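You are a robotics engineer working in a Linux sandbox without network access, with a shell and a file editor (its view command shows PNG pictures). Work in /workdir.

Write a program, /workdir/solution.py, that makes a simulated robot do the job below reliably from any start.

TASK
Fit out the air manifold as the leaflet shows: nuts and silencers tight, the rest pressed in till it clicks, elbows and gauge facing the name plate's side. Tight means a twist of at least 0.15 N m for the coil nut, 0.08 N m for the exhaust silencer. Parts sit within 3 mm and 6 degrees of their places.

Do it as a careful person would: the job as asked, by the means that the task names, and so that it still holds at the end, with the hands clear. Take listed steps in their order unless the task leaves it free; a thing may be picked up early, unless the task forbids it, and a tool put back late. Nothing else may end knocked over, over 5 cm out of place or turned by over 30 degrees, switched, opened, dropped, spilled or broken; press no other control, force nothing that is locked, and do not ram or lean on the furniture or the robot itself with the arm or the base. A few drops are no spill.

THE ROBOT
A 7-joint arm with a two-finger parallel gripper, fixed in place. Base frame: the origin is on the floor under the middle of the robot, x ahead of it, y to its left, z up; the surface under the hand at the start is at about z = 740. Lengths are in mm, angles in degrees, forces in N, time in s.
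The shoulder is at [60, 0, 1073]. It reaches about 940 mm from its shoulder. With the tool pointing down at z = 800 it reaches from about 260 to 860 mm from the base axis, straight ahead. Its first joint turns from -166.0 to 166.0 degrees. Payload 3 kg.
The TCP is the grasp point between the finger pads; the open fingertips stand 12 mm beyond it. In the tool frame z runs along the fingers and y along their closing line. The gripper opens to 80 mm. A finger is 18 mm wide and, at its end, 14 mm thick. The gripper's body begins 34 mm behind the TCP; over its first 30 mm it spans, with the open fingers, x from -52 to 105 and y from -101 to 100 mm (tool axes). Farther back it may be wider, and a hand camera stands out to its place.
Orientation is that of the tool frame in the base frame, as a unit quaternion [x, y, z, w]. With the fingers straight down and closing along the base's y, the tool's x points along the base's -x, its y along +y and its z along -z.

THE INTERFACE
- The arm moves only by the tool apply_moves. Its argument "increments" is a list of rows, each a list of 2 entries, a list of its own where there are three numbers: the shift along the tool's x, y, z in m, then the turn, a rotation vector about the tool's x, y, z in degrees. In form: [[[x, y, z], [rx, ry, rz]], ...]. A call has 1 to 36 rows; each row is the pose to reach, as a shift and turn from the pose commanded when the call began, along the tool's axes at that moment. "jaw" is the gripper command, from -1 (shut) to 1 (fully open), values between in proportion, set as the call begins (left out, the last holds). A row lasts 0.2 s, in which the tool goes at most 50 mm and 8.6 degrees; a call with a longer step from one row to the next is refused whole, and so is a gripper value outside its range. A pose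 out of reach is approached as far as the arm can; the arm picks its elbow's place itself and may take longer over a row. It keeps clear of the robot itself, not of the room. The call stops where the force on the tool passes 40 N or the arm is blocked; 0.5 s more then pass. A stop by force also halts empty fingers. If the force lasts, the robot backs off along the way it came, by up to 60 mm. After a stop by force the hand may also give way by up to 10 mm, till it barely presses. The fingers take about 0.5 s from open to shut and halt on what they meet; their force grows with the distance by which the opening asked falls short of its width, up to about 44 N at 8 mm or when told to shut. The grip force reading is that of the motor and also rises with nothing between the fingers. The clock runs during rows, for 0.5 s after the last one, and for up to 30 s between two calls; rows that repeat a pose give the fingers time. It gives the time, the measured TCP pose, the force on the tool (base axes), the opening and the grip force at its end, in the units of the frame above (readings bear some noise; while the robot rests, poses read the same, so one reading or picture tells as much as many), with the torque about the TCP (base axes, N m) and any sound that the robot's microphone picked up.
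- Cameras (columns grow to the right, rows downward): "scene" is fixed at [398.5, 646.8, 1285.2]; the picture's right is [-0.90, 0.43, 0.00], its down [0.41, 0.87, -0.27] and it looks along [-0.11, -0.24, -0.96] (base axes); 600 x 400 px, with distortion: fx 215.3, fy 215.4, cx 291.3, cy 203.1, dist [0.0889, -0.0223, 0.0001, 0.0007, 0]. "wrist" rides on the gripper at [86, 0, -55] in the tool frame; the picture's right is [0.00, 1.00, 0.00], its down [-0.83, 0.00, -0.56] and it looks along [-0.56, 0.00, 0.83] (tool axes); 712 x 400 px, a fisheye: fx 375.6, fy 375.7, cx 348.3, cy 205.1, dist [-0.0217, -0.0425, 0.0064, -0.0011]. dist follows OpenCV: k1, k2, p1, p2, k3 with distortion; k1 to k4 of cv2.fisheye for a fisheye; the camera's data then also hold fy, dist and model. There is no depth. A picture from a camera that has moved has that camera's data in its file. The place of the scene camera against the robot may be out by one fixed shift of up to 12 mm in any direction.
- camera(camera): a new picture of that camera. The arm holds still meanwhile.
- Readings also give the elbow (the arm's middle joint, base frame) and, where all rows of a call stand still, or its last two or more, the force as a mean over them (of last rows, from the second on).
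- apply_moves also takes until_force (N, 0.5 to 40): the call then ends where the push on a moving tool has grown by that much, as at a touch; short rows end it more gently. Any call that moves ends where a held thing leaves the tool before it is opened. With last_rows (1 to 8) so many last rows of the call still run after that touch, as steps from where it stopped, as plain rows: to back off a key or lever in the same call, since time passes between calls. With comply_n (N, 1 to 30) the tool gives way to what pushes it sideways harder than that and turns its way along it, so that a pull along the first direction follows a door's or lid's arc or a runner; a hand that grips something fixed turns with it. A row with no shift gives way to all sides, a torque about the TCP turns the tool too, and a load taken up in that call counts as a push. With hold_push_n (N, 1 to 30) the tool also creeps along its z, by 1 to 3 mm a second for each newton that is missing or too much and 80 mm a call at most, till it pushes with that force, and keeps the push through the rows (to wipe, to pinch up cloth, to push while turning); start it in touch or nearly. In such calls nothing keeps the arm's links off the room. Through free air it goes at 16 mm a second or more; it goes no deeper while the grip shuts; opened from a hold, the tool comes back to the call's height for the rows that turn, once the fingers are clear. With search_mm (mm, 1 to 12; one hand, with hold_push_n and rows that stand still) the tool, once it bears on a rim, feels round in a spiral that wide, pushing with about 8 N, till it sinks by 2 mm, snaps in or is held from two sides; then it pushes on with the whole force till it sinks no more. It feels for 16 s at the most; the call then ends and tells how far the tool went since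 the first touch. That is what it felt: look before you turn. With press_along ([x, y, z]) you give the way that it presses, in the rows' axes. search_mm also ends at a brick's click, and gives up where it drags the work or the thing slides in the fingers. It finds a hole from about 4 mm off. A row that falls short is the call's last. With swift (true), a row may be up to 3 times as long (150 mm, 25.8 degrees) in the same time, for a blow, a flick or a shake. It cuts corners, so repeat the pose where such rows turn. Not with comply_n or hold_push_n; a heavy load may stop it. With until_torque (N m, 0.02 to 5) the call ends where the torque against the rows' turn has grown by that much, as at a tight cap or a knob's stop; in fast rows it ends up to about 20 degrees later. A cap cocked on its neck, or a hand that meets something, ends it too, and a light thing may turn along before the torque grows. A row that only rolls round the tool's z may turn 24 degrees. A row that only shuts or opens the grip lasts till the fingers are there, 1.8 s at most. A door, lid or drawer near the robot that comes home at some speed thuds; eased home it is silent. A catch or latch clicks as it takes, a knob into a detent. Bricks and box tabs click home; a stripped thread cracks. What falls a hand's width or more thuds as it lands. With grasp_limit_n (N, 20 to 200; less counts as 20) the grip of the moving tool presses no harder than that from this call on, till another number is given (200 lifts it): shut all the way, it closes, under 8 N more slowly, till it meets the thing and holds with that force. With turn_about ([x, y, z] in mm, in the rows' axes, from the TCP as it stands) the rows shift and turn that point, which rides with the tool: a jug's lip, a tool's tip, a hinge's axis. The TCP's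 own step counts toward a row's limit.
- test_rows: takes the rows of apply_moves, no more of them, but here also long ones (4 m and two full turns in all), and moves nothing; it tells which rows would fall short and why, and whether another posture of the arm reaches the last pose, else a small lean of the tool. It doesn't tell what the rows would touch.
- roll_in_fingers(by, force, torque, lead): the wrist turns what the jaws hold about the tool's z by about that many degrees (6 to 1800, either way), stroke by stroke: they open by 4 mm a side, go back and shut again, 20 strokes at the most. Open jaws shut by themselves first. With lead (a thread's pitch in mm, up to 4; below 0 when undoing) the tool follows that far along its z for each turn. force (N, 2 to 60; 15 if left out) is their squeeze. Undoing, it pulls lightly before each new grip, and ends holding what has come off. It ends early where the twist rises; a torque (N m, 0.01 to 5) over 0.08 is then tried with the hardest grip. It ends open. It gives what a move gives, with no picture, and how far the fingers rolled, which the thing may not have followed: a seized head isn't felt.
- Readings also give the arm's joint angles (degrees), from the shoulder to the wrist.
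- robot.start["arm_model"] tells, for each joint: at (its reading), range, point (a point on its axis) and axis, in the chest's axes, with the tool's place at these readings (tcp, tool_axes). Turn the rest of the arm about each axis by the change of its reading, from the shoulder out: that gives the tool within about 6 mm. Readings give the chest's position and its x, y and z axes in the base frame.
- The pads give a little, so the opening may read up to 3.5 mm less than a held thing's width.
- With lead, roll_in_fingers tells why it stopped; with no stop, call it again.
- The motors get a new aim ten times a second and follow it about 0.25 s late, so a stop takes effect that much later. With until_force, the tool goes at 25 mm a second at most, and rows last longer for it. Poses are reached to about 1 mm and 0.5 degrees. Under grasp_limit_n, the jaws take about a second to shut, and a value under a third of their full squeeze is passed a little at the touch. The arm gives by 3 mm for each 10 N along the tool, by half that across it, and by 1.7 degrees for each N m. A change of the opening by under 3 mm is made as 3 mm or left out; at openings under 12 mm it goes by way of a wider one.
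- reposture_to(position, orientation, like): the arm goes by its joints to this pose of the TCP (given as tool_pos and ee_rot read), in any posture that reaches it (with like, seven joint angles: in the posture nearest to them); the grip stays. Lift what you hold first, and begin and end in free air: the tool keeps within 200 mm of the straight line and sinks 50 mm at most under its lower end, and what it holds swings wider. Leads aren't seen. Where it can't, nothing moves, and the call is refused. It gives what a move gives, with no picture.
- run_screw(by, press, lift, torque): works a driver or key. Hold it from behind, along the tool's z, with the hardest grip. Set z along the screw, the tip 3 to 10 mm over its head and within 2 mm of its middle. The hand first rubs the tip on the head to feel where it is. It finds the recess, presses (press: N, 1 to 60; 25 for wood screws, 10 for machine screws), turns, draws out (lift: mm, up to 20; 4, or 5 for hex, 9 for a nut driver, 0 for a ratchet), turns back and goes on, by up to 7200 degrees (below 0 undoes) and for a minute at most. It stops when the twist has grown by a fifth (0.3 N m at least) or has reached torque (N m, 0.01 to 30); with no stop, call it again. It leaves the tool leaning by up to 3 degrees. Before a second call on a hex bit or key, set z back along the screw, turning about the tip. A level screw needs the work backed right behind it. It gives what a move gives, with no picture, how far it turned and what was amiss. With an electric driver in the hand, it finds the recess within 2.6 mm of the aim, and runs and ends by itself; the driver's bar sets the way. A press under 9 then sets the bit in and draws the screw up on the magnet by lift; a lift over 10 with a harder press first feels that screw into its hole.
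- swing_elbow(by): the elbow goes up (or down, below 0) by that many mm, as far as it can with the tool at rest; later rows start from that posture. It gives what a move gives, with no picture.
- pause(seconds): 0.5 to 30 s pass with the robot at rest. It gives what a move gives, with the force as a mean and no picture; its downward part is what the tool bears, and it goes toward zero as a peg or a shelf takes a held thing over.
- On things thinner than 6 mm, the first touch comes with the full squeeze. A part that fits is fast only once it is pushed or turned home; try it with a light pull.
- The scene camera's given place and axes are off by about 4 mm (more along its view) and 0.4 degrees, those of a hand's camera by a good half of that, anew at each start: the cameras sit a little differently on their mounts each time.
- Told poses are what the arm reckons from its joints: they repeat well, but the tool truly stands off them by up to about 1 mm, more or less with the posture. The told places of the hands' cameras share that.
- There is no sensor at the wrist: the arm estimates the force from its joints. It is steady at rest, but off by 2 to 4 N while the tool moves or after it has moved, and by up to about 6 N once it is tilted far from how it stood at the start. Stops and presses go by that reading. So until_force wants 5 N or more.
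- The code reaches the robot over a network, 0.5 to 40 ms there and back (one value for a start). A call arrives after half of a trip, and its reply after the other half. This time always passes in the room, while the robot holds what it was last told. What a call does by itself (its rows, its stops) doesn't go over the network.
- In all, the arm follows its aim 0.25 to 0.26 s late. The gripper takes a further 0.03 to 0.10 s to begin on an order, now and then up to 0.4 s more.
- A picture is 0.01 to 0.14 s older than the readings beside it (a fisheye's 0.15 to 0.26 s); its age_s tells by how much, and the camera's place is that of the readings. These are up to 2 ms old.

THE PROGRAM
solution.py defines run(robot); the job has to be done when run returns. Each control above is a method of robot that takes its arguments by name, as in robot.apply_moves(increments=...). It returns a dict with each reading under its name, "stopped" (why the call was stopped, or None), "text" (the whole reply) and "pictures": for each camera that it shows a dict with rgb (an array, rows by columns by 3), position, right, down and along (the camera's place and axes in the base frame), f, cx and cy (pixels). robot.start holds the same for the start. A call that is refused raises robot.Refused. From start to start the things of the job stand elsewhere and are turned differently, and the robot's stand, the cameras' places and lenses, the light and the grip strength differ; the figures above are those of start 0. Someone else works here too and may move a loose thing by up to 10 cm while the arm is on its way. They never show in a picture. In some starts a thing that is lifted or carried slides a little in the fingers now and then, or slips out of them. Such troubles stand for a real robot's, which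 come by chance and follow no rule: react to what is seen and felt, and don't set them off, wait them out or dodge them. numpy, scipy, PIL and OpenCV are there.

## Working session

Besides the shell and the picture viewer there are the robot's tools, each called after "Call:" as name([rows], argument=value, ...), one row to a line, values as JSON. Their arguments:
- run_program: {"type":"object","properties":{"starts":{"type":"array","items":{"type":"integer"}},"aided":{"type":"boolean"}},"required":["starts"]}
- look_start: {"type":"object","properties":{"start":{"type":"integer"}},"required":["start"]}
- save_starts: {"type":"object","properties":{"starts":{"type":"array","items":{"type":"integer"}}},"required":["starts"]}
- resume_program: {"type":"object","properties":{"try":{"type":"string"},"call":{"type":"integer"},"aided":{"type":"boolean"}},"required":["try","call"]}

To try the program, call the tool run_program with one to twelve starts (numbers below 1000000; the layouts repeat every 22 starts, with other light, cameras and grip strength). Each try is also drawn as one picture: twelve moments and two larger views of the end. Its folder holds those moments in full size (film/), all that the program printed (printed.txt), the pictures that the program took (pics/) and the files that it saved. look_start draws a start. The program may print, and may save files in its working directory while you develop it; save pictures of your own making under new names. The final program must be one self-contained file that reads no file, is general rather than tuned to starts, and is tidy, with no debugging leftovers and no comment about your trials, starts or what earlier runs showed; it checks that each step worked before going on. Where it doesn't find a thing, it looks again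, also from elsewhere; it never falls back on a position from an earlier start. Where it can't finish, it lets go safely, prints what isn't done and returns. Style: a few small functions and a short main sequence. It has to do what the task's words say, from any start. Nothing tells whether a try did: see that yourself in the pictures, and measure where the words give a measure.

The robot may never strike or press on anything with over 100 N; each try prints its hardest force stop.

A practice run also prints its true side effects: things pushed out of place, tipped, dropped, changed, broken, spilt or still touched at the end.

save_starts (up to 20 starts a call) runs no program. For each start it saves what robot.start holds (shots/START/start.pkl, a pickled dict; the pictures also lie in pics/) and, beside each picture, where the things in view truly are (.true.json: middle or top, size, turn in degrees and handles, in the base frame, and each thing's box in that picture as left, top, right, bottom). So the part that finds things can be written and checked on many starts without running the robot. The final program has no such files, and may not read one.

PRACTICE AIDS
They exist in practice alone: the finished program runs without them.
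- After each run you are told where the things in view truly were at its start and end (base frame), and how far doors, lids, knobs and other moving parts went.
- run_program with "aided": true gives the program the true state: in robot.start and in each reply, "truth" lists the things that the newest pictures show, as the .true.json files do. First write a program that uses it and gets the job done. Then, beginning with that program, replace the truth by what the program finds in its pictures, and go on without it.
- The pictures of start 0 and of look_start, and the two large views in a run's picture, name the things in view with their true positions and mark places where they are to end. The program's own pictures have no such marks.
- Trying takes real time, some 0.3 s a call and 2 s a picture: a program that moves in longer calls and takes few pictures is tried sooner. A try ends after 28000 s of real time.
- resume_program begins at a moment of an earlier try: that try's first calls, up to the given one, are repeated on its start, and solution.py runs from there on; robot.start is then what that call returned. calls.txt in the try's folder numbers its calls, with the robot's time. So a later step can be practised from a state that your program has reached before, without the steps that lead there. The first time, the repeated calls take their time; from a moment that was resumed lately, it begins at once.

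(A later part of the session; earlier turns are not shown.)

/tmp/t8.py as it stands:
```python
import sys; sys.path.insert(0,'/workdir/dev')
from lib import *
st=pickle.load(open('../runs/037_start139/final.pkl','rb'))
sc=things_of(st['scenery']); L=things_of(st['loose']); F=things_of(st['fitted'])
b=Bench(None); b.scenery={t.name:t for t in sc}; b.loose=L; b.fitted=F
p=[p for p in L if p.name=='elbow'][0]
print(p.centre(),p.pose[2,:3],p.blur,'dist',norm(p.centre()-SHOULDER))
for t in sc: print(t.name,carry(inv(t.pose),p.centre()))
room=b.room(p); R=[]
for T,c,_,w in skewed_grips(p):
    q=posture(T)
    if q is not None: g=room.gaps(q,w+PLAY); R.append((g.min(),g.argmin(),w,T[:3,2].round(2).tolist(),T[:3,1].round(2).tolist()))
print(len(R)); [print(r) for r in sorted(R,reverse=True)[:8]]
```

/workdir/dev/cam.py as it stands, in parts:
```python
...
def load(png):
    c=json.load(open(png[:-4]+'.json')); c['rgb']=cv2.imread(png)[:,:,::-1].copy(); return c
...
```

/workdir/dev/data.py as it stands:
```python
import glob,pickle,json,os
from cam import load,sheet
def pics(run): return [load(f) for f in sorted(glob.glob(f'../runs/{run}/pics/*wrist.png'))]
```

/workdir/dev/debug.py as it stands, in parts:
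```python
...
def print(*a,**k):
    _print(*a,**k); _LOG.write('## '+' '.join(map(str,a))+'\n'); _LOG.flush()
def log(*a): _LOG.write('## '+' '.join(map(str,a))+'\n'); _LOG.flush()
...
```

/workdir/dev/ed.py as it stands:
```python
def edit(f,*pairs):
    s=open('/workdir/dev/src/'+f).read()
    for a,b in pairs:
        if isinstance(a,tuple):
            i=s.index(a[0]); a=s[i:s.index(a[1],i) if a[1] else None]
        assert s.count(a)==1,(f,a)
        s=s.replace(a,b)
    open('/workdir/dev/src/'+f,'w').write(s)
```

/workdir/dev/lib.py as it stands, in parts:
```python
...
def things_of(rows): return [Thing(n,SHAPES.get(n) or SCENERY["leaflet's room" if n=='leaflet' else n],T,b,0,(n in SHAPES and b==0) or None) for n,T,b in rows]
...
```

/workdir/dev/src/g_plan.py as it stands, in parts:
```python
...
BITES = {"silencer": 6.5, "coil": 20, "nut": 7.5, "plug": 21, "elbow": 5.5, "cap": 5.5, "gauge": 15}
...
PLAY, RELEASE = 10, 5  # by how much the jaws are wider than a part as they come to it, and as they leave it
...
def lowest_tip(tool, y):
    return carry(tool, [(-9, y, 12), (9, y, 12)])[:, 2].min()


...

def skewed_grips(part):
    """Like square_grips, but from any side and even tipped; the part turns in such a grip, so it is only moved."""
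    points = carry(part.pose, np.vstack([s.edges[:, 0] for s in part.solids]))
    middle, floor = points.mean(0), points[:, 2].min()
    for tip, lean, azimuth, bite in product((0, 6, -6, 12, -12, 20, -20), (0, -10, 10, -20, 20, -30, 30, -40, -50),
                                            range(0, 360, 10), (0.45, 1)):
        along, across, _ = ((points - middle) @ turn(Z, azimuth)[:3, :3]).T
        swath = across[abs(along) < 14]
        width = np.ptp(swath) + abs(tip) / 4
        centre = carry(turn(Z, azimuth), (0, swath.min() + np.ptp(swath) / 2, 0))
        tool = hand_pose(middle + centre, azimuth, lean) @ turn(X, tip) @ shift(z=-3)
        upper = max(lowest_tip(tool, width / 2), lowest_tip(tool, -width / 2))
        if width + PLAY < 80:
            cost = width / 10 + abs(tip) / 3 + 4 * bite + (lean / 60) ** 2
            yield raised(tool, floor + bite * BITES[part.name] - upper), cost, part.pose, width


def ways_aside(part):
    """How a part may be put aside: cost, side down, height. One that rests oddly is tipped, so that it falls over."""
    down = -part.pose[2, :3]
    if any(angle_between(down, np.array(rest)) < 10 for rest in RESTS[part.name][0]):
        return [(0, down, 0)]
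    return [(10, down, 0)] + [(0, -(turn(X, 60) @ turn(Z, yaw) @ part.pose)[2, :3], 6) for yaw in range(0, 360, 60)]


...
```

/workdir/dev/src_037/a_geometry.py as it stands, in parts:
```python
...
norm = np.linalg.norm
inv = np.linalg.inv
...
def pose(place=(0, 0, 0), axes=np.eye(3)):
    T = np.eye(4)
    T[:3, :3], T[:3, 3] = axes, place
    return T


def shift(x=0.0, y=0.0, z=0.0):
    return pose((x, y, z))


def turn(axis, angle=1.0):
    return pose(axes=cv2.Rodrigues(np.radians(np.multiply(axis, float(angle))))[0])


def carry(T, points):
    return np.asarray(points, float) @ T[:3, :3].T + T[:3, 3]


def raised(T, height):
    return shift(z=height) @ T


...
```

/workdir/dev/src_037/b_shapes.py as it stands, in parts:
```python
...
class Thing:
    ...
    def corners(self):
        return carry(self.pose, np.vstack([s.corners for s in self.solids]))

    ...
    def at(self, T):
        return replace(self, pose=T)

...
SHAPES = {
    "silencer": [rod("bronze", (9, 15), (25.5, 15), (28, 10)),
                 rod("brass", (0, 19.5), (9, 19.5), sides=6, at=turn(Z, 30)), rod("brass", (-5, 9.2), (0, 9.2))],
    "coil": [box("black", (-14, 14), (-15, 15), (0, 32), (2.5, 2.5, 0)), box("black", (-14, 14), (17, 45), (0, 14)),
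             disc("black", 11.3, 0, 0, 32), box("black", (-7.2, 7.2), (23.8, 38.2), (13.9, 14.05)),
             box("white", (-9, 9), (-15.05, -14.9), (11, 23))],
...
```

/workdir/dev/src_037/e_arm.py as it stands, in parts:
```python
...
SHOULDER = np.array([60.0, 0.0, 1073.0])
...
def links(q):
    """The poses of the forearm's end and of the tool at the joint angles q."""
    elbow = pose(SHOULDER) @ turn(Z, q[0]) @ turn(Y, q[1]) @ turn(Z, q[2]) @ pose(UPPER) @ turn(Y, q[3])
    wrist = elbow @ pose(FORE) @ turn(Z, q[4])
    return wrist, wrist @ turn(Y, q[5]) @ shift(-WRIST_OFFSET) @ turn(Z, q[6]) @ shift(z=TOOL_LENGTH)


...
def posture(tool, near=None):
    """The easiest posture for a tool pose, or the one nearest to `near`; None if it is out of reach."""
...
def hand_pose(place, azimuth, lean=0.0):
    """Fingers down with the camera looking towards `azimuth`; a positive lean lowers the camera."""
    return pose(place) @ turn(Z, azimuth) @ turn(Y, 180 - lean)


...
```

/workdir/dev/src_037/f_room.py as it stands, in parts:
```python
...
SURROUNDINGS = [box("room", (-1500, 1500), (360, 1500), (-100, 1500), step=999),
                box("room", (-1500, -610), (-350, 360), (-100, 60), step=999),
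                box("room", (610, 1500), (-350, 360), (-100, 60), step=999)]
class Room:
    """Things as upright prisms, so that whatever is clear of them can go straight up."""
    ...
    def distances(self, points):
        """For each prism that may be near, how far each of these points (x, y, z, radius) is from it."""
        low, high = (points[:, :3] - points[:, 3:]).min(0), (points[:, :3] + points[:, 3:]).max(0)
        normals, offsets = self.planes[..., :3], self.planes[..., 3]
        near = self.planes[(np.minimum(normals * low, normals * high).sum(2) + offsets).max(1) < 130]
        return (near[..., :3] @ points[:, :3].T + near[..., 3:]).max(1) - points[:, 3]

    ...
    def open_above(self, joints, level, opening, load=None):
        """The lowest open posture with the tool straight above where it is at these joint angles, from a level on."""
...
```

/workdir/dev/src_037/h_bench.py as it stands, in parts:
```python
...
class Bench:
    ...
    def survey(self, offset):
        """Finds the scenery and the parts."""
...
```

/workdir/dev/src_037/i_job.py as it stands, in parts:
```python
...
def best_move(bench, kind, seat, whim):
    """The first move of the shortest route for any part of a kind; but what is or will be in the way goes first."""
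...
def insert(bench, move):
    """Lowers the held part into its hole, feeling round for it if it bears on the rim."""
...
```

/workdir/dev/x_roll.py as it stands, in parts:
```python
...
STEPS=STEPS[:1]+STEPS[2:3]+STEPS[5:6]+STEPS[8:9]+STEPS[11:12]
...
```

```bash
cd /workdir/dev && grep -c "did not take" ../runs/0{26,27,29,31}_*/printed.txt | grep -v ":0"; for r in 134 137 140; do n=$(grep -n "did not take" ../runs/037_start$r/log.txt | head -1 | cut -d: -f1); sed -n "$((n-14)),$((n+26))p" ../runs/037_start$r/log.txt | sed 's/joints allow[^|]*//' | grep -v "reposture\|_picture" | cut -c1-250; echo; done
```

```text
116 t239.0 move<go_straight<travel [588.6, 1.9, 815.2] F[1.0, -1.1, -0.3] gap 14.1 q7 -143 
## picture 118 sight
##   fit sight silencer tool axes [ 0.2 -0.5 -0.7] [-0.3 -0.1  0. ] agree 0.65
##   fit sight silencer tool axes [ 0.2 -0.5 -0.9] [-0.3 -1.5  0. ] agree 0.66
##   fit sight silencer tool axes [-3.5 -0.  -0.1] [-0.  -8.1 -0.1] agree 0.24
##   fit sight silencer tool axes [ 0.5 -0.5  2.7] [-0.2 -2.4  0. ] agree 0.65
##   fit sight silencer tool axes [ 0.2 -0.6  0.3] [ 0.1 -0.1 -0.2] agree 0.20
##   fit sight block tool axes [-0.1  0.2  0.4] [-0.   0.  -0.1] agree 0.46
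119 t241.1 move<insert<seat_part [587.7, 2.1, 809.4] F[1.6, -0.9, -0.2] gap 14.1 q7 -143 
120 t242.6 move<insert<seat_part [588.3, 2.0, 803.5] F[1.4, -1.1, 1.0] gap 14.1 q7 -143 | stopped in row 5: the force on the tool changed by as much as was asked; the commanded pose now lies on the row's line, as far along as the tool got
121 t249.8 screw_tight<seat_part<fit_part [587.2, 3.2, 803.4] F[0.9, -2.2, 0.7] gap 22.8 q7 -67 fingers rolled: 80.0 | strokes: 2
122 t252.5 move<screw_tight<seat_part [587.7, 3.0, 803.1] F[0.5, -1.3, 0.8] gap 22.8 q7 -134 
123 t254.5 screw_tight<seat_part<fit_part [587.7, 2.7, 803.0] F[1.4, -3.3, 0.1] gap 0.0 q7 -134 fingers rolled: 0.0 | strokes: 0 | stopped: the jaws are shut, and hold nothing
## Trying again: the silencer did not take its thread.
124 t256.1 move<go_straight<travel [588.1, 2.8, 849.9] F[0.1, -3.1, -1.6] gap 0.0 q7 -136 
125 t257.3 move<grip<travel [588.3, 2.7, 850.0] F[0.3, -3.2, -1.3] gap 79.4 q7 -136 
## picture 128 look_down_at
##   make_out silencer [587.7   2.5 773.5] -> None
##   found silencer [579.9 -58.3 748.3] [-1.  -0.  -0.1]
## MOVE silencer [391.3 385.4 748.4] -> table [356.6 572.2 749.1] w 15 lean 0 0 cost 6.1 cpu 141
129 t271.7 move<grip<travel [627.6, 3.2, 892.5] F[1.7, 1.5, 0.0] gap 54.7 q7 -1 
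131 t276.3 move<go_straight<travel [403.0, 385.9, 799.2] F[0.7, -1.2, -0.2] gap 54.7 q7 48 
## picture 133 take
##   make_out elbow [331.6 449.8 740.1] -> ('same', array([-0.4, -0.3, -0. , -0. , -0. ,  1.9]))
##   make_out silencer [391.3 385.4 740.1] -> ('same', array([-0.4, -0.3, -0. , -0. ,  0. ,  1.4]))
134 t283.0 move<take<take [402.9, 385.8, 799.2] F[1.8, -1.3, 0.0] gap 24.7 q7 47 
135 t285.5 move<take<take [402.9, 386.3, 754.0] F[0.1, -1.8, 1.3] gap 24.7 q7 47 
136 t286.4 move<grip<take [402.8, 386.2, 754.1] F[0.1, -1.9, 1.3] gap 14.1 q7 47 
137 t287.7 move<go_straight<travel [402.4, 385.9, 804.2] F[-0.5, -2.0, -1.6] gap 14.1 q7 47 
139 t292.0 move<go_straight<travel [355.9, 595.9, 769.2] F[1.1, -2.1, 0.5] gap 14.1 q7 -25 
140 t293.7 move<lay_down<fit_part [356.1, 596.1, 754.6] F[1.4, -1.0, -0.7] gap 14.1 q7 -25 
141 t294.6 move<grip<let_go [356.1, 596.0, 753.8] F[0.8, 0.1, 0.7] gap 19.0 q7 -25 
142 t296.1 move<let_go<lay_down [356.2, 595.5, 799.2] F[1.4, -0.9, -0.8] gap 19.0 q7 -25 
## MOVE silencer [579.9 -58.3 748.3] -> table [ 482.2 -171.3  749. ] w 15 lean -30 -30 cost 8.1 cpu 154
143 t305.8 move<go_straight<travel [355.8, 595.3, 890.5] F[0.1, -0.7, 0.5] gap 19.0 q7 -25 

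218 t547.9 move<go_straight<travel [314.4, 415.6, 815.0] F[1.8, -0.1, 0.0] gap 14.0 q7 -54 
## picture 220 sight
##   fit sight silencer tool axes [ 1.2  0.3 -0.5] [-0.1  0.1  0. ] agree 0.41
##   fit sight silencer tool axes [0.7 0.2 0.2] [-0.   1.8  0. ] agree 0.41
##   fit sight silencer tool axes [-0.1  0.2 -2.8] [0.1 4.  0.1] agree 0.44
##   fit sight silencer tool axes [2.2 0.4 1.4] [-0.1 -0.9  0. ] agree 0.26
##   fit sight silencer tool axes [ 0.4 -0.1  0.9] [-0.  -2.3 -0. ] agree 0.16
##   fit sight block tool axes [-0.7 -0.4  0.1] [-0.  -0.   0.1] agree 0.58
221 t550.1 move<insert<seat_part [313.8, 418.2, 808.6] F[0.4, -0.6, -1.6] gap 14.0 q7 -54 
222 t551.4 move<insert<seat_part [314.3, 418.3, 804.1] F[1.4, -1.7, -1.6] gap 14.0 q7 -54 | stopped in row 4: the force on the tool changed by as much as was asked; the commanded pose now lies on the row's line, as far along as the tool got
223 t557.9 screw_tight<seat_part<fit_part [313.1, 417.9, 804.3] F[1.1, 1.2, -1.2] gap 23.0 q7 23 fingers rolled: 80.0 | strokes: 2
224 t560.8 move<screw_tight<seat_part [314.3, 417.8, 803.2] F[-1.2, -1.5, 0.9] gap 23.0 q7 -50 
225 t574.8 screw_tight<seat_part<fit_part [313.7, 416.6, 802.2] F[0.3, -0.1, 0.4] gap 7.9 q7 -36 stops so far: 1, the hardest at 40 N | stopped: the force on the tool passed its limit at 40 N (the readings are from after the stop); the commanded pose
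## Trying again: the silencer did not take its thread.
226 t576.4 move<go_straight<travel [314.0, 416.4, 852.3] F[1.2, -2.2, -0.6] gap 7.9 q7 -39 | stops so far: 1, the hardest at 40 N
227 t577.9 move<grip<travel [313.8, 416.7, 852.4] F[1.6, -2.0, -0.4] gap 79.9 q7 -39 | stops so far: 1, the hardest at 40 N
## picture 230 look_down_at
##   make_out silencer [314.1 416.9 773.6] -> ('silencer', array([318.2, 411. , 781.9]), array([-1. , -0. , -0.1]))
## MOVE silencer [318.2 411.  781.9] -> rack [233.7 587.7 759.9] w 15 lean 30 -63 cost 9.1 cpu 202
231 t587.0 move<grip<travel [333.9, 451.8, 892.7] F[0.2, -2.7, -0.7] gap 55.1 q7 -1 | stops so far: 1, the hardest at 40 N
## picture 234 take
##   make_out cap [206.6 331.5 740. ] -> ('same', array([-0.1,  0.2, -0. , -0. ,  0. ,  1.4]))
##   make_out silencer [318.2 411.  773.5] -> ('same', array([-0.4, -0.2, -0. , -0. ,  0. ,  2. ]))
235 t596.9 move<take<take [325.8, 400.5, 856.1] F[-0.2, -0.7, 0.2] gap 24.8 q7 -126 | stops so far: 1, the hardest at 40 N
236 t600.2 move<take<take [325.7, 400.6, 790.6] F[-0.9, -1.6, 1.6] gap 24.8 q7 -137 | stops so far: 1, the hardest at 40 N
237 t601.1 move<grip<take [325.9, 400.6, 790.8] F[-1.1, -1.5, 1.6] gap 13.7 q7 -137 | stops so far: 1, the hardest at 40 N
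238 t603.6 move<go_straight<travel [326.0, 400.5, 890.2] F[0.1, -0.8, 1.9] gap 13.7 q7 -121 | stops so far: 1, the hardest at 40 N
240 t613.9 move<go_straight<travel [243.4, 584.5, 799.2] F[-0.9, -2.3, 1.7] gap 13.7 q7 36 | stops so far: 1, the hardest at 40 N
## picture 242 sight
##   fit sight silencer tool axes [ 0.1 -0.2 -0.4] [-0. -0. -0.] agree 0.21
##   fit sight rack tool axes [ 0.  0. -0.] [-0.  0. -0.] agree 0.79
243 t615.9 move<insert<stand_in_rack [242.4, 585.2, 793.4] F[0.3, -1.5, 2.8] gap 13.7 q7 36 | stops so far: 1, the hardest at 40 N
244 t617.3 move<insert<stand_in_rack [242.6, 585.6, 788.2] F[-0.7, -1.5, 2.6] gap 13.7 q7 35 | stops so far: 1, the hardest at 40 N | stopped in row 4: the force on the tool changed by as much as was asked; the commanded pose now lies on the row's li
245 t623.9 push<insert<stand_in_rack [242.9, 585.8, 783.2] F[-1.9, -2.4, 8.8] gap 13.7 q7 35 | stops so far: 1, the hardest at 40 N

130 t291.3 move<go_straight<travel [229.8, 447.4, 814.9] F[-1.5, 1.0, 1.4] gap 13.9 q7 -148 
## picture 132 sight
##   fit sight silencer tool axes [-0.   0.5 -0.5] [ 0.  -0.   0.1] agree 0.22
##   fit sight silencer tool axes [0.3 0.5 0.1] [-0.1  5.   0.1] agree 0.22
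##   fit sight silencer tool axes [-0.1 -0.3 -0.2] [ 0.  -2.5  0. ] agree 0.20
##   fit sight silencer tool axes [2.9 0.  0.6] [ 0.1  1.3 -0. ] agree 0.25
##   fit sight silencer tool axes [ 1.8 -0.3  1. ] [-0.1  7.1  0.1] agree 0.18
##   fit sight block tool axes [ 0.1  0.3 -0.3] [-0. -0.  0.] agree 0.47
133 t293.5 move<insert<seat_part [229.5, 447.3, 809.9] F[0.0, 2.0, 0.1] gap 13.9 q7 -148 
134 t294.9 move<insert<seat_part [229.5, 447.8, 804.1] F[-0.2, 0.4, 1.9] gap 13.9 q7 -148 | stopped in row 5: the force on the tool changed by as much as was asked; the commanded pose now lies on the row's line, as far along as the tool got
135 t301.5 screw_tight<seat_part<fit_part [229.7, 448.2, 804.1] F[-1.1, 1.1, 0.7] gap 22.8 q7 -68 fingers rolled: 80.0 | strokes: 2
136 t304.0 move<screw_tight<seat_part [230.5, 447.0, 803.1] F[-0.3, 2.9, -0.3] gap 22.8 q7 -135 
137 t306.0 screw_tight<seat_part<fit_part [230.5, 447.0, 803.2] F[-0.4, 2.9, -0.3] gap 0.0 q7 -135 fingers rolled: 0.0 | strokes: 0 | stopped: the jaws are shut, and hold nothing
## Trying again: the silencer did not take its thread.
138 t307.7 move<go_straight<travel [230.1, 446.6, 853.5] F[-1.4, 0.5, 1.5] gap 0.0 q7 -141 
139 t309.2 move<grip<travel [230.2, 446.8, 853.5] F[-1.4, 0.6, 1.6] gap 79.9 q7 -141 
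## picture 142 look_down_at
##   fit <genexpr> block tool axes [ 0.3 -0.8  0.2] [-0.1 -0.   0.2] agree 0.65
##   fit <genexpr> block tool axes [-1.   4.6 -0.6] [-0.1 -0.   0.2] agree 0.13
## picture 145 look_down_at
##   fit <genexpr> rack tool axes [ 0.4 -1.6  0.3] [-0.4  0.   0.6] agree 0.79
##   fit <genexpr> rack tool axes [ 0.3 -1.7  0.2] [-0.4  0.   0.6] agree 0.34
## picture 148 look_down_at
##   fit <genexpr> plug rack tool axes [-1.4  0.6 -0.9] [ 0.6  0.  -0.8] agree 0.67
##   fit <genexpr> plug rack tool axes [-1.4  0.6 -1. ] [ 0.6  0.  -0.8] agree 0.66
## picture 151 look_down_at
##   make_out silencer [230.  447.5 774.1] -> None
##   found silencer [164.  480.6 748.3] [-1.  -0.  -0.1]
## picture 154 look_down_at
## MOVE silencer [164.3 480.3 748.3] -> rack [203.9 553.8 760. ] w 15 lean 25 -68 cost 7.1 cpu 182
```

```bash
cd /workdir/dev && for r in 031_start121 031_start122 037_start132 037_start133; do grep -m1 -B3 -A8 "screw_tight" ../runs/$r/log.txt | sed 's/joints allow[^|]*//' | cut -c1-170; echo; done; for d in ../runs/0{26,27,29,31,37}_*; do echo -n "$(basename $d): "; grep -A1 "<insert<seat_part" $d/log.txt | grep -B1 screw_tight | head -5 | grep -v "^--" | awk '{printf "%s %s  ", substr($3,1,4), $6}'; echo; done
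```

```text
##   fit sight block tool axes [ 0.2  0.  -0.2] [0. 0. 0.] agree 0.58
146 t304.6 move<insert<seat_part [652.5, 465.9, 811.5] F[1.7, 0.6, -0.8] gap 13.9 q7 -47 
147 t306.0 move<insert<seat_part [652.2, 464.9, 804.9] F[1.6, -0.5, 0.2] gap 13.9 q7 -47 | stopped in row 4: the force on the tool changed by as much as was asked; the co
148 t312.5 screw_tight<seat_part<fit_part [652.2, 465.1, 804.6] F[2.4, 0.4, -0.6] gap 23.0 q7 29 fingers rolled: 80.0 | strokes: 2
149 t315.2 move<screw_tight<seat_part [652.0, 464.9, 805.1] F[0.0, 0.6, -0.5] gap 23.0 q7 -44 
150 t322.0 screw_tight<seat_part<fit_part [652.3, 465.2, 805.3] F[-0.5, 0.6, -1.0] gap 23.0 q7 31 fingers rolled: 80.0 | strokes: 2
151 t324.8 move<screw_tight<seat_part [652.3, 464.8, 804.8] F[0.5, -0.1, -0.2] gap 23.0 q7 -43 
152 t331.3 screw_tight<seat_part<fit_part [651.8, 465.1, 804.4] F[0.5, -0.4, -0.2] gap 23.0 q7 31 fingers rolled: 80.0 | strokes: 2
153 t333.8 move<screw_tight<seat_part [652.8, 464.7, 804.3] F[1.0, 1.2, -0.2] gap 23.0 q7 -42 
154 t340.3 screw_tight<seat_part<fit_part [651.6, 465.0, 804.0] F[0.9, 1.2, -0.6] gap 23.0 q7 31 fingers rolled: 80.0 | strokes: 2
155 t342.8 move<screw_tight<seat_part [652.2, 464.9, 804.5] F[1.7, -0.6, -0.9] gap 23.0 q7 -42 
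156 t349.3 screw_tight<seat_part<fit_part [652.2, 464.8, 804.4] F[0.8, -0.1, 0.0] gap 22.6 q7 31 fingers rolled: 80.0 | strokes: 2

##   fit sight block tool axes [-0.6  0.1 -0.1] [-0.  0. -0.] agree 0.59
106 t189.4 move<insert<seat_part [618.6, 212.1, 810.3] F[0.7, -0.8, 1.5] gap 13.9 q7 -127 
107 t190.8 move<insert<seat_part [618.4, 211.9, 803.6] F[1.2, 0.5, 1.6] gap 13.9 q7 -126 | stopped in row 4: the force on the tool changed by as much as was asked; the co
108 t197.3 screw_tight<seat_part<fit_part [619.1, 212.0, 803.3] F[1.0, -0.8, 0.6] gap 22.9 q7 -50 fingers rolled: 80.0 | strokes: 2
109 t199.8 move<screw_tight<seat_part [618.5, 212.1, 803.8] F[1.3, -0.3, 0.5] gap 22.9 q7 -117 
110 t206.6 screw_tight<seat_part<fit_part [619.1, 211.8, 803.6] F[0.9, -0.3, 0.9] gap 22.9 q7 -43 fingers rolled: 80.0 | strokes: 2
111 t209.3 move<screw_tight<seat_part [618.8, 211.8, 803.7] F[0.2, -0.4, -0.8] gap 22.9 q7 -112 
112 t216.1 screw_tight<seat_part<fit_part [619.1, 212.0, 803.4] F[0.1, -0.5, 0.3] gap 22.9 q7 -40 fingers rolled: 80.0 | strokes: 2
113 t218.9 move<screw_tight<seat_part [618.9, 211.4, 803.5] F[0.5, -0.9, 1.4] gap 22.9 q7 -110 
114 t225.8 screw_tight<seat_part<fit_part [618.9, 211.2, 803.6] F[1.6, -0.1, 1.2] gap 22.6 q7 -38 fingers rolled: 80.0 | strokes: 2
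115 t228.3 move<screw_tight<seat_part [618.3, 211.8, 803.1] F[0.5, -0.1, -1.2] gap 22.6 q7 -107 
116 t234.9 screw_tight<seat_part<fit_part [619.2, 212.1, 802.7] F[1.3, -0.2, 0.2] gap 22.9 q7 -38 fingers rolled: 80.0 | strokes: 2

##   fit sight block tool axes [ 0.3 -0.  -0.5] [ 0. -0. -0.] agree 0.52
118 t225.7 move<insert<seat_part [578.3, 271.9, 809.9] F[0.4, 2.4, 0.7] gap 13.9 q7 -45 
119 t227.0 move<insert<seat_part [577.8, 271.9, 805.0] F[0.3, -1.8, 0.4] gap 13.9 q7 -45 | stopped in row 4: the force on the tool changed by as much as was asked; the co
120 t233.9 screw_tight<seat_part<fit_part [577.5, 272.9, 804.9] F[0.2, 0.6, -0.9] gap 23.1 q7 29 fingers rolled: 80.0 | strokes: 2
121 t236.6 move<screw_tight<seat_part [577.3, 270.0, 803.5] F[0.4, 1.7, -1.1] gap 23.1 q7 -44 
122 t243.4 screw_tight<seat_part<fit_part [576.6, 271.2, 803.8] F[-1.2, 1.5, -1.7] gap 22.8 q7 27 fingers rolled: 80.0 | strokes: 2
123 t246.1 move<screw_tight<seat_part [577.6, 269.7, 803.8] F[0.4, 2.6, -1.3] gap 22.8 q7 -41 
124 t252.7 screw_tight<seat_part<fit_part [577.6, 270.9, 803.6] F[-0.3, 1.2, -0.6] gap 22.8 q7 29 fingers rolled: 80.0 | strokes: 2
125 t255.2 move<screw_tight<seat_part [577.8, 270.7, 803.1] F[0.1, 2.1, -1.6] gap 22.8 q7 -40 
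126 t261.7 screw_tight<seat_part<fit_part [577.0, 271.6, 802.8] F[-0.1, -0.6, -1.5] gap 22.8 q7 30 fingers rolled: 80.0 | strokes: 2
127 t264.4 move<screw_tight<seat_part [577.7, 271.0, 802.6] F[-1.0, 0.1, -0.4] gap 22.8 q7 -40 
128 t270.9 screw_tight<seat_part<fit_part [577.3, 271.4, 802.4] F[0.6, 1.5, -0.1] gap 22.8 q7 30 fingers rolled: 80.0 | strokes: 2

##   fit sight block tool axes [ 0.   0.5 -0.2] [-0. -0.  0.] agree 0.42
112 t223.6 move<insert<seat_part [556.4, 433.3, 809.6] F[0.9, -0.4, 0.4] gap 13.9 q7 -119 
113 t224.9 move<insert<seat_part [556.4, 433.5, 803.9] F[1.2, 0.2, 1.3] gap 13.8 q7 -119 | stopped in row 4: the force on the tool changed by as much as was asked; the co
114 t231.8 screw_tight<seat_part<fit_part [557.4, 433.8, 803.6] F[-0.4, -0.2, 0.9] gap 22.8 q7 -42 fingers rolled: 80.0 | strokes: 2
115 t234.5 move<screw_tight<seat_part [557.1, 433.1, 803.4] F[-0.3, -0.1, 2.6] gap 22.8 q7 -112 
116 t241.0 screw_tight<seat_part<fit_part [556.9, 433.4, 804.1] F[0.3, -0.3, 1.3] gap 22.6 q7 -37 fingers rolled: 80.0 | strokes: 2
117 t243.6 move<screw_tight<seat_part [556.9, 432.8, 802.9] F[0.7, -0.8, 0.0] gap 22.6 q7 -106 
118 t250.2 screw_tight<seat_part<fit_part [556.9, 432.8, 803.2] F[0.0, -0.4, 0.7] gap 22.8 q7 -34 fingers rolled: 80.0 | strokes: 2
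119 t252.7 move<screw_tight<seat_part [557.9, 433.0, 803.0] F[0.1, -0.4, 1.8] gap 22.8 q7 -104 
120 t259.2 screw_tight<seat_part<fit_part [556.6, 432.6, 803.0] F[1.7, -0.6, 1.8] gap 22.8 q7 -32 fingers rolled: 80.0 | strokes: 2
121 t261.9 move<screw_tight<seat_part [557.6, 432.4, 803.3] F[0.8, -0.8, 0.9] gap 22.8 q7 -102 
122 t268.4 screw_tight<seat_part<fit_part [557.0, 432.6, 803.3] F[1.1, -0.6, 1.3] gap 22.8 q7 -32 fingers rolled: 80.0 | strokes: 2

026_start100: move 804.3]  scre 804.0]  move 805.1]  scre 804.9]  
026_start101: move 803.1]  scre 803.2]  move 804.1]  scre 804.3]  
026_start102: move 804.5]  scre 804.3]  move 804.8]  scre 804.7]  
026_start103: move 805.2]  scre 804.8]  move 804.6]  scre 804.5]  
026_start98: move 803.4]  scre 803.7]  move 804.8]  scre 804.4]  
026_start99: move 804.8]  scre 803.8]  move 806.0]  scre 805.7]  
027_start104: move 803.5]  scre 803.8]  move 803.8]  scre 803.6]  
027_start105: move 804.2]  scre 803.9]  move 804.3]  scre 804.5]  
027_start106: move 805.1]  scre 805.2]  move 804.5]  scre 804.5]  
027_start107: move 802.1]  scre 806.6]  move 804.6]  scre 804.5]  
027_start108: move 806.3]  scre 805.4]  move 806.8]  scre 806.8]  
027_start109: move 804.1]  scre 803.8]  move 804.1]  scre 803.9]  
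029_start110: move 804.9]  scre 807.0]  move 803.2]  scre 803.0]  
029_start111: move 802.9]  scre 802.8]  move 804.4]  scre 804.2]  
029_start112: move 803.9]  scre 804.2]  move 803.4]  scre 803.0]  
029_start113: move 803.9]  scre 804.2]  move 803.3]  scre 803.3]  
029_start114: move 803.8]  scre 803.6]  move 804.1]  scre 803.9]  
029_start115: move 804.1]  scre 804.1]  move 804.9]  scre 804.4]  
029_start116: move 804.0]  scre 804.3]  move 805.3]  scre 805.3]  
029_start117: move 807.1]  scre 805.7]  move 804.4]  scre 804.3]  
029_start118: move 802.9]  scre 802.4]  move 805.0]  scre 804.9]  
029_start119: move 804.2]  scre 803.8]  move 804.2]  scre 803.3]  
029_start120: move 803.6]  scre 803.4]  move 804.0]  scre 803.8]  
031_start121: move 804.9]  scre 804.6]  move 804.5]  scre 804.6]  
031_start122: move 803.6]  scre 803.3]  move 804.7]  scre 804.9]  
031_start123: move 803.7]  scre 803.3]  move 804.2]  scre 804.0]  
031_start124: move 804.0]  scre 803.6]  move 803.9]  scre 803.5]  
031_start125: move 804.0]  scre 804.2]  move 805.2]  scre 805.7]  
031_start126: move 804.6]  scre 804.3]  move 803.6]  scre 803.4]  
031_start127: move 803.7]  scre 803.5]  move 803.8]  scre 803.7]  
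031_start128: move 805.8]  scre 805.9]  move 805.2]  scre 804.6]  
031_start129: move 803.1]  scre 803.2]  move 802.8]  scre 803.2]  
031_start130: move 803.6]  scre 803.4]  
031_start131: move 804.1]  scre 804.1]  move 804.5]  scre 804.3]  
037_start132: move 805.0]  scre 804.9]  move 804.6]  scre 804.5]  
037_start133: move 803.9]  scre 803.6]  move 805.7]  scre 805.4]  
037_start134: move 803.5]  scre 803.4]  move 804.1]  scre 803.4]  
037_start135: move 805.6]  scre 804.4]  move 804.9]  scre 803.5]  
037_start136: move 803.8]  scre 803.5]  move 804.0]  scre 803.9]  
037_start137: move 804.7]  scre 804.8]  move 804.1]  scre 804.3]  
037_start138: push 806.4]  scre 803.3]  move 805.1]  scre 804.6]  
037_start139: move 806.9]  scre 805.3]  move 806.0]  scre 806.4]  
037_start140: move 804.1]  scre 804.1]  move 803.9]  scre 803.9]  
037_start141: move 805.4]  scre 805.2]  move 805.3]  scre 805.3]  
037_start142: move 803.7]  scre 803.7]  move 805.1]  scre 805.0]  
```

```bash
cd /workdir/dev && python3 t_show.py 037_start139 734 743; cat t_show.py | head -20
```

```text
from lib import *
def show(run,ns,k=1,cols=2,after=True):
    ims=[]; N=numbers(run)
    for n in ns:
        v,d=load_view(run,n); st=d['state']
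        th=things_of(st['fitted'])+things_of(st['loose'])+[t.at(v.tool@t.pose) for t in things_of(st['held'])]
        ims.append(label(overlay(v,th,things_of(st['scenery'])+th,k),f"{n} {d['who']}"))
    sheet(ims,cols,'/tmp/a.png')
if __name__=='__main__': show(sys.argv[1],list(map(int,sys.argv[2:])))
```

View /tmp/a.png

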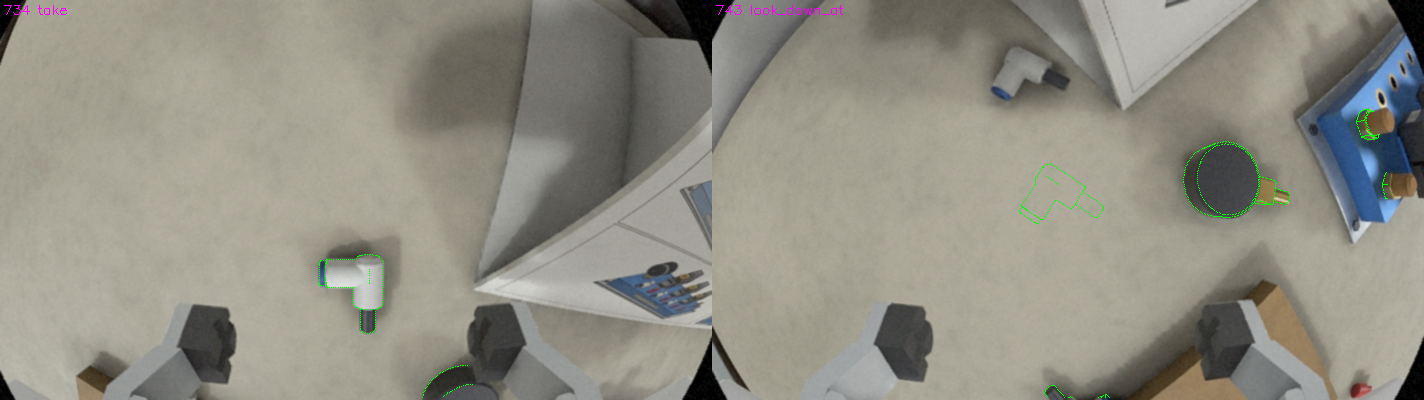

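```bash
cd /workdir/dev && cat > /tmp/e1.py <<'E'
import sys; sys.path.insert(0,'/workdir/dev')
from ed import edit
edit('g_plan.py',
(('def skewed_grips(part):','def ways_aside'),'''def skewed_grips(part):
    """Like square_grips, but from any side, tipped, or by an end; a part turns in such a grip, so it is only moved."""
    points = carry(part.pose, np.vstack([s.edges[:, 0] for s in part.solids]))
    middle, floor = points.mean(0), points[:, 2].min()
    skews = [*product((0, 6, -6, 12, -12, 20, -20), [0]), *product((0, 8, -8), (0.4, -0.4, 0.75, -0.75))]
    for (tip, end), lean, azimuth, bite in product(skews, (0, -10, 10, -20, 20, -30, 30, -40, -50),
                                                   range(0, 360, 10), (0.45, 1)):
        along, across, _ = ((points - middle) @ turn(Z, azimuth)[:3, :3]).T
        reach = end * (along * np.sign(end)).max()
        swath = across[abs(along - reach) < (11 if end else 14)]
        width = np.ptp(swath) + abs(tip) / 4
        centre = carry(turn(Z, azimuth), (reach, swath.min() + np.ptp(swath) / 2, 0))
        tool = hand_pose(middle + centre, azimuth, lean) @ turn(X, tip) @ shift(z=-3)
        upper = max(lowest_tip(tool, width / 2), lowest_tip(tool, -width / 2))
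        if width + PLAY < 80:
            cost = width / 10 + abs(tip) / 3 + 12 * abs(end) + 4 * bite + (lean / 60) ** 2
            yield raised(tool, floor + bite * BITES[part.name] - upper), cost, part.pose, width


'''))
E
python3 /tmp/e1.py; cat >> /tmp/t8.py <<'E'
t=time.process_time()
m=best_move(b,'elbow',b.scenery['block'].pose@STEPS[len(F)][1],0); print(time.process_time()-t)
if m:
    T=m.source@m.grasp; print(m.part.name,m.host.name,m.cost,m.width,T,norm(T[:3,3]-SHOULDER),posture(T),m.grasp)
    print(links(b.room().open_above(posture(T),T[2,3]+35,m.width+40))[1])
E
python3 /tmp/t8.py;  grep -B4 -A6 "push<insert<seat_part" ../runs/037_start138/log.txt | sed 's/joints allow[^|]*//' | cut -c1-330 | head -30; cat x_roll.py
```

```text
[858.9 249.9 747.1] [ 1.  0. -0.] 218.91159535079103 dist 898.3179593314678
table [-230.7  172.9    7. ]
leaflet [-237.1   43.9    7. ]
block [ 281.7 -156.   -27.6]
rack [ 75.5 244.  -13.2]
plug rack [ 530.3 -173.8   -9.3]
2722
(np.float64(-5.5197454880110115), np.int64(1), np.float64(43.98222276108786), [0.32, -0.17, -0.93], [0.73, 0.67, 0.13])
(np.float64(-5.77241969316367), np.int64(0), np.float64(43.98222276108786), [0.32, -0.17, -0.93], [0.73, 0.67, 0.13])
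(np.float64(-6.303030283493257), np.int64(1), np.float64(43.98222276108786), [0.42, -0.29, -0.86], [0.71, 0.69, 0.12])
(np.float64(-6.303030283493655), np.int64(1), np.float64(43.98222276108786), [0.42, -0.29, -0.86], [0.71, 0.69, 0.12])
(np.float64(-7.236713991403548), np.int64(1), np.float64(43.982222761087854), [0.52, -0.4, -0.76], [-0.7, -0.71, -0.11])
(np.float64(-7.236713991403661), np.int64(1), np.float64(43.982222761087854), [0.52, -0.4, -0.76], [-0.7, -0.71, -0.11])
(np.float64(-7.783339785537123), np.int64(1), np.float64(43.982222761087854), [0.59, -0.49, -0.64], [-0.69, -0.72, -0.09])
(np.float64(-7.7833397855373505), np.int64(1), np.float64(43.982222761087854), [0.59, -0.49, -0.64], [-0.69, -0.72, -0.09])
12.936716603
##   fit sight silencer tool axes [-1.9  0.2 -1.4] [ 0.1  0.2 -0.1] agree 0.28
##   fit sight block tool axes [ 0.3 -0.4 -0.3] [-0. -0.  0.] agree 0.51
164 t338.1 move<insert<seat_part [579.9, 381.4, 809.9] F[-0.6, -0.4, -1.5] gap 13.7 q7 -40 
165 t339.3 move<insert<seat_part [579.7, 382.0, 808.4] F[-0.5, -1.6, -0.5] gap 13.7 q7 -40 | stopped in row 3: the force on the tool changed by as much as was asked; the commanded pose now lies on the row's line, as far along as the tool got
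166 t356.4 push<insert<seat_part [578.4, 376.6, 806.4] F[0.1, -0.2, 5.1] gap 13.7 q7 -40 | the tool went since the first touch: [-1.5, -5.5, -2.2]
167 t362.9 screw_tight<seat_part<fit_part [575.9, 378.0, 803.3] F[-0.5, -1.2, -1.7] gap 23.2 q7 34 fingers rolled: 80.0 | strokes: 2
168 t365.6 move<screw_tight<seat_part [579.2, 377.6, 803.7] F[-0.1, -1.9, -1.7] gap 23.2 q7 -38 
169 t372.5 screw_tight<seat_part<fit_part [578.4, 378.0, 803.4] F[0.4, -1.1, 0.4] gap 22.4 q7 34 fingers rolled: 80.0 | strokes: 2
170 t375.2 move<screw_tight<seat_part [580.0, 378.5, 803.6] F[-0.4, -1.6, -1.0] gap 22.4 q7 -35 
171 t381.8 screw_tight<seat_part<fit_part [579.3, 378.3, 803.2] F[-0.3, -0.4, -1.2] gap 22.8 q7 36 fingers rolled: 80.0 | strokes: 2
172 t384.3 move<screw_tight<seat_part [579.0, 378.7, 803.7] F[-0.2, 0.5, 0.2] gap 22.8 q7 -34 
--
##   fit sight elbow tool axes [ 3.5  0.2 -1.1] [-0.   3.5 -0. ] agree 0.15
##   fit sight block tool axes [-0.1  0.  -0.1] [ 0.  -0.1 -0.1] agree 0.45
786 t2218.6 move<insert<seat_part [392.3, 459.4, 812.6] F[-0.2, 0.9, -0.6] gap 12.9 q7 3 
787 t2220.1 move<insert<seat_part [391.9, 459.0, 805.0] F[-0.4, 1.1, 0.4] gap 12.9 q7 3 | stopped in row 5: the force on the tool changed by as much as was asked; the commanded pose now lies on the row's line, as far along as the tool got
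788 t2227.6 push<insert<seat_part [391.8, 458.3, 794.8] F[-2.2, -1.0, -1.8] gap 12.9 q7 2 | the tool went since the first touch: [-0.1, -0.9, 0.2] | stopped in row 8: it sank and bears again, or is held from two sides; the commanded pose is now the measured one
789 t2229.7 push<press_home<seat_part [392.3, 458.8, 794.3] F[-6.0, -4.9, 17.0] gap 12.9 q7 2 
790 t2231.8 push<press_home<seat_part [392.0, 458.9, 793.3] F[-10.2, -8.0, 21.4] gap 12.9 q7 2 | heard: snap
791 t2233.6 move<grip<let_go [391.8, 458.8, 793.3] F[-2.2, -0.7, -1.5] gap 19.0 q7 3 
792 t2235.1 move<let_go<seat_part [392.5, 458.4, 827.8] F[-0.5, 0.9, -1.4] gap 19.0 q7 2 
793 t2236.1 _picture<look<seat_part [392.7, 458.4, 827.9] F[-0.4, 0.8, -1.3] gap 19.0 q7 2 
## picture 794 seat_part
--
##   fit sight elbow tool axes [1.6 0.4 1.4] [0.2 1.3 0.3] agree 0.17
##   fit sight block tool axes [-0.1 -0.2 -0.2] [-0. -0.  0.] agree 0.42
903 t2510.9 move<insert<seat_part [492.5, 379.6, 812.6] F[-0.1, -0.3, -1.7] gap 12.9 q7 -10 
904 t2512.4 move<insert<seat_part [492.7, 379.9, 805.9] F[0.3, -1.1, -1.5] gap 12.9 q7 -10 | stopped in row 5: the force on the tool changed by as much as was asked; the commanded pose now lies on the row's line, as far along as the tool got
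905 t2517.5 push<insert<seat_part [491.4, 378.2, 795.2] F[-1.9, 0.4, -0.1] gap 12.9 q7 -10 | the tool went since the first touch: [-1.1, -1.6, 0.1] | stopped in row 8: it sank and bears again, or is held from two sides; the commanded pose is now the measured one
906 t2519.6 push<press_home<seat_part [492.3, 379.4, 793.7] F[-6.5, -3.0, 18.0] gap 12.9 q7 -11 | heard: snap
def screw_tight(arm, seat, twist):
    for by in (60,60,100,100,150,150,240,360,360,500):
        reply = arm.note(arm.robot.roll_in_fingers(by=by, lead=1.0, torque=twist))
        if "rose to the torque" in reply["text"]:
            return True
    return False
STEPS=STEPS[:1]+STEPS[2:3]+STEPS[5:6]+STEPS[8:9]+STEPS[11:12]
is_doomed=lambda *a:False
```

```bash
cd /workdir/dev && cat > /tmp/t9.py <<'E'
import re,glob,numpy as np
num=lambda s:np.array([float(x) for x in re.findall(r'-?\d+\.?\d*',s)][:3])
for f in sorted(glob.glob('../runs/02[3679]_*/log.txt')+glob.glob('../runs/03[17]_*/log.txt')):
    L=[l for l in open(f) if l.startswith('##') and not l.startswith('## picture') and ' fit ' not in l]; k=0
    for i,l in enumerate(L):
        if l.startswith('## MOVE'):
            k+=1
            blk=[]
            for m in L[i+1:]:
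                if m.startswith('## MOVE'): break
                blk.append(m)
            t=''.join(blk); kind=l.split()[2]; p=num(l)
            if ('does not lie' in t or 'not gripped' in t) and f'found {kind}' in t:
                q=num(t[t.index(f'found {kind}'):]); S=np.array([60,0,1073])
                print(f[8:20],'move',k,kind,p,q,'by %.0f'%np.linalg.norm((p-q)[:2]),'dist %.0f -> %.0f'%(np.linalg.norm(p-S),np.linalg.norm(q-S)),'late' if 'not gripped' in t else '')
E
python3 /tmp/t9.py
```

```text
023_start93/ move 1 silencer [124.2 798.8 748.3] [174.4 860.  748.3] by 79 dist 865 -> 926 
026_start103 move 16 plug [332.3 290.2 753.1] [392.9 281.  753.1] by 61 dist 511 -> 540 
027_start107 move 1 silencer [392.1 613.6 748.2] [385.9 673.5 748.2] by 60 dist 770 -> 816 late
027_start109 move 1 silencer [278.4 405.6 748.4] [244.6 466.4 748.4] by 70 dist 564 -> 597 
029_start111 move 20 elbow [237.7 469.1 747.1] [246.9 470.8 747.1] by 9 dist 598 -> 602 
029_start113 move 3 silencer [161.6 525.9 748.3] [ 88.5 514.6 748.3] by 74 dist 626 -> 609 
029_start118 move 6 coil [482.2 430.1 756.1] [526.1 468.5 756. ] by 58 dist 681 -> 733 
031_start125 move 19 plug [757.3 377.6 753. ] [750.1 303.9 753. ] by 74 dist 855 -> 819 
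031_start126 move 6 coil [640.2 435.9 756. ] [605.2 480.1 756. ] by 56 dist 792 -> 793 
031_start130 move 3 silencer [149.4 799.5 748.3] [183.3 890.3 748.3] by 97 dist 868 -> 956 
031_start131 move 31 cap [321.9 468.6 747. ] [391.2 528.2 747. ] by 91 dist 628 -> 704 
037_start133 move 9 coil [401.4 358.5 756. ] [309.5 375.  756.1] by 93 dist 588 -> 551 late
037_start139 move 22 elbow [795.2 280.5 747.1] [857.7 250.4 747.1] by 69 dist 852 -> 897 late
037_start141 move 37 gauge [414.7 724.5 766.1] [399.9 710.6 770.4] by 20 dist 863 -> 844 
037_start142 move 5 silencer [154.4 830.1 748.4] [ 94.8 775.3 748.4] by 81 dist 896 -> 841 
```

```bash
cd /workdir/dev && cat > t_mc.py <<'E'
# how many displaced parts can't be gripped at all
from lib import *
import glob
runs=sorted(glob.glob('../runs/029_*/survey.pkl')+glob.glob('../runs/031_*/survey.pkl'))
def cases(run,n,seed):
    rng=np.random.default_rng(seed); st=pickle.load(open(run,'rb'))
    sc={t.name:t for t in things_of(st['scenery'])}; L=things_of(st['loose'])
    for p in L:
        k=rng.choice([k for k,(kind,_) in enumerate(STEPS) if kind==p.name])
        fitted=[Thing(kind,SHAPES[kind],sc['block'].pose@seat) for kind,seat in STEPS[:k]]
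        room=Room([*sc.values(),*fitted,Thing('room',SURROUNDINGS,sc['table'].pose)]); full=Room([*sc.values()]+[o for o in L if o is not p])
        for _ in range(n):
            for _ in range(30):
                d=carry(turn(Z,rng.uniform(0,360)),(rng.uniform(55,100),0,0)); m=p.at(pose(d)@p.pose)
                if full.distances(np.pad(m.corners(),((0,0),(0,1)))).min(initial=99)>8 and (abs(carry(inv(sc['table'].pose),m.centre())[:2])<(570,320)).all():
                    yield m,room,sc; break
def why(m,sc):
    d={n:Room([t]).distances(np.pad(m.corners(),((0,0),(0,1)))).min(initial=999) for n,t in sc.items() if n!='table'}
    return f"{m.name} dist {norm(m.centre()-SHOULDER):.0f} "+' '.join(f'{n} {v:.0f}' for n,v in d.items() if v<60)+f" leaf {carry(inv(sc['leaflet'].pose),m.centre())[:2]}"*int(d['leaflet']<60)
if __name__=='__main__':
    h=int(sys.argv[1]); bad=[]; N=0
    for i,run in list(enumerate(runs))[h::2]:
        for m,room,sc in cases(run,3,i):
            N+=1
            k=next((k for k,(T,c,_,w) in enumerate(skewed_grips(m)) if np.isfinite(room.cost(T,w+PLAY))),None)
            if k is None or k>=4536: print(run[8:20],'NONE' if k is None else 'end',why(m,sc),flush=True); bad.append((run,m.name,m.pose,room.planes,k))
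    print('cases',N); pickle.dump(bad,open(f'/tmp/mc{h}.pkl','wb'))
E
(python3 t_mc.py 0 > /tmp/o1 2>&1 & python3 t_mc.py 1 > /tmp/o2 2>&1; wait); cat /tmp/o1 /tmp/o2
```

```text
029_start110 end plug dist 960 
029_start110 NONE elbow dist 994 
029_start114 NONE cap dist 976 rack 52
029_start114 NONE cap dist 989 leaflet 33 leaf [-257.5    1.5]
029_start114 end elbow dist 962 leaflet 27 leaf [-253.5  -29.1]
029_start114 end elbow dist 949 leaflet 20 leaf [-239.9  -36.8]
029_start118 end cap dist 953 
029_start120 end elbow dist 959 
029_start120 end silencer dist 951 
029_start120 NONE silencer dist 979 
029_start120 NONE silencer dist 969 
029_start120 NONE plug dist 973 leaflet 26 leaf [256.7  51.8]
029_start120 NONE plug dist 985 leaflet 24 leaf [255.3  66.1]
031_start122 end silencer dist 956 
031_start122 NONE silencer dist 1005 
031_start124 end elbow dist 958 leaflet 35 leaf [-268.1   61. ]
031_start124 NONE elbow dist 979 leaflet 14 leaf [-247.1   88.7]
031_start124 end plug dist 959 
031_start124 end plug dist 956 
031_start126 end elbow dist 956 
031_start128 end cap dist 659 block 10
031_start128 NONE plug dist 994 leaflet 35 leaf [266.1  79.3]
031_start128 NONE plug dist 1028 
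031_start130 NONE elbow dist 969 
cases 594
029_start111 NONE silencer dist 980 
029_start111 NONE silencer dist 982 
029_start111 end silencer dist 957 
029_start113 NONE elbow dist 1003 
029_start113 end cap dist 956 
029_start113 end coil dist 960 leaflet 51 leaf [288.2  85.1]
029_start113 end plug dist 953 
029_start115 NONE cap dist 971 
029_start115 NONE cap dist 949 leaflet 17 leaf [-245.8   43. ]
029_start119 NONE cap dist 990 
029_start119 end cap dist 916 leaflet 21 leaf [-240.7    6.6]
031_start121 NONE plug dist 1000 
031_start121 end plug dist 959 plug rack 51
031_start121 NONE elbow dist 885 leaflet 44 block 29 leaf [-54.  -67.8]
031_start121 NONE elbow dist 888 leaflet 42 block 32 leaf [-52.3 -65.1]
031_start123 NONE plug dist 988 
031_start123 NONE plug dist 969 leaflet 54 leaf [280.3  59.6]
031_start123 end plug dist 960 
031_start125 end cap dist 816 leaflet 13 leaf [ 43.1 -30.3]
031_start125 NONE nut dist 949 leaflet 38 leaf [262.1  88. ]
031_start125 NONE nut dist 972 leaflet 40 leaf [264.4 113.3]
031_start127 NONE gauge dist 995 
031_start127 NONE cap dist 967 
031_start129 end cap dist 956 
031_start131 NONE plug dist 996 
031_start131 NONE plug dist 975 
031_start131 end plug dist 955 
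031_start131 end plug dist 962 
cases 592
```

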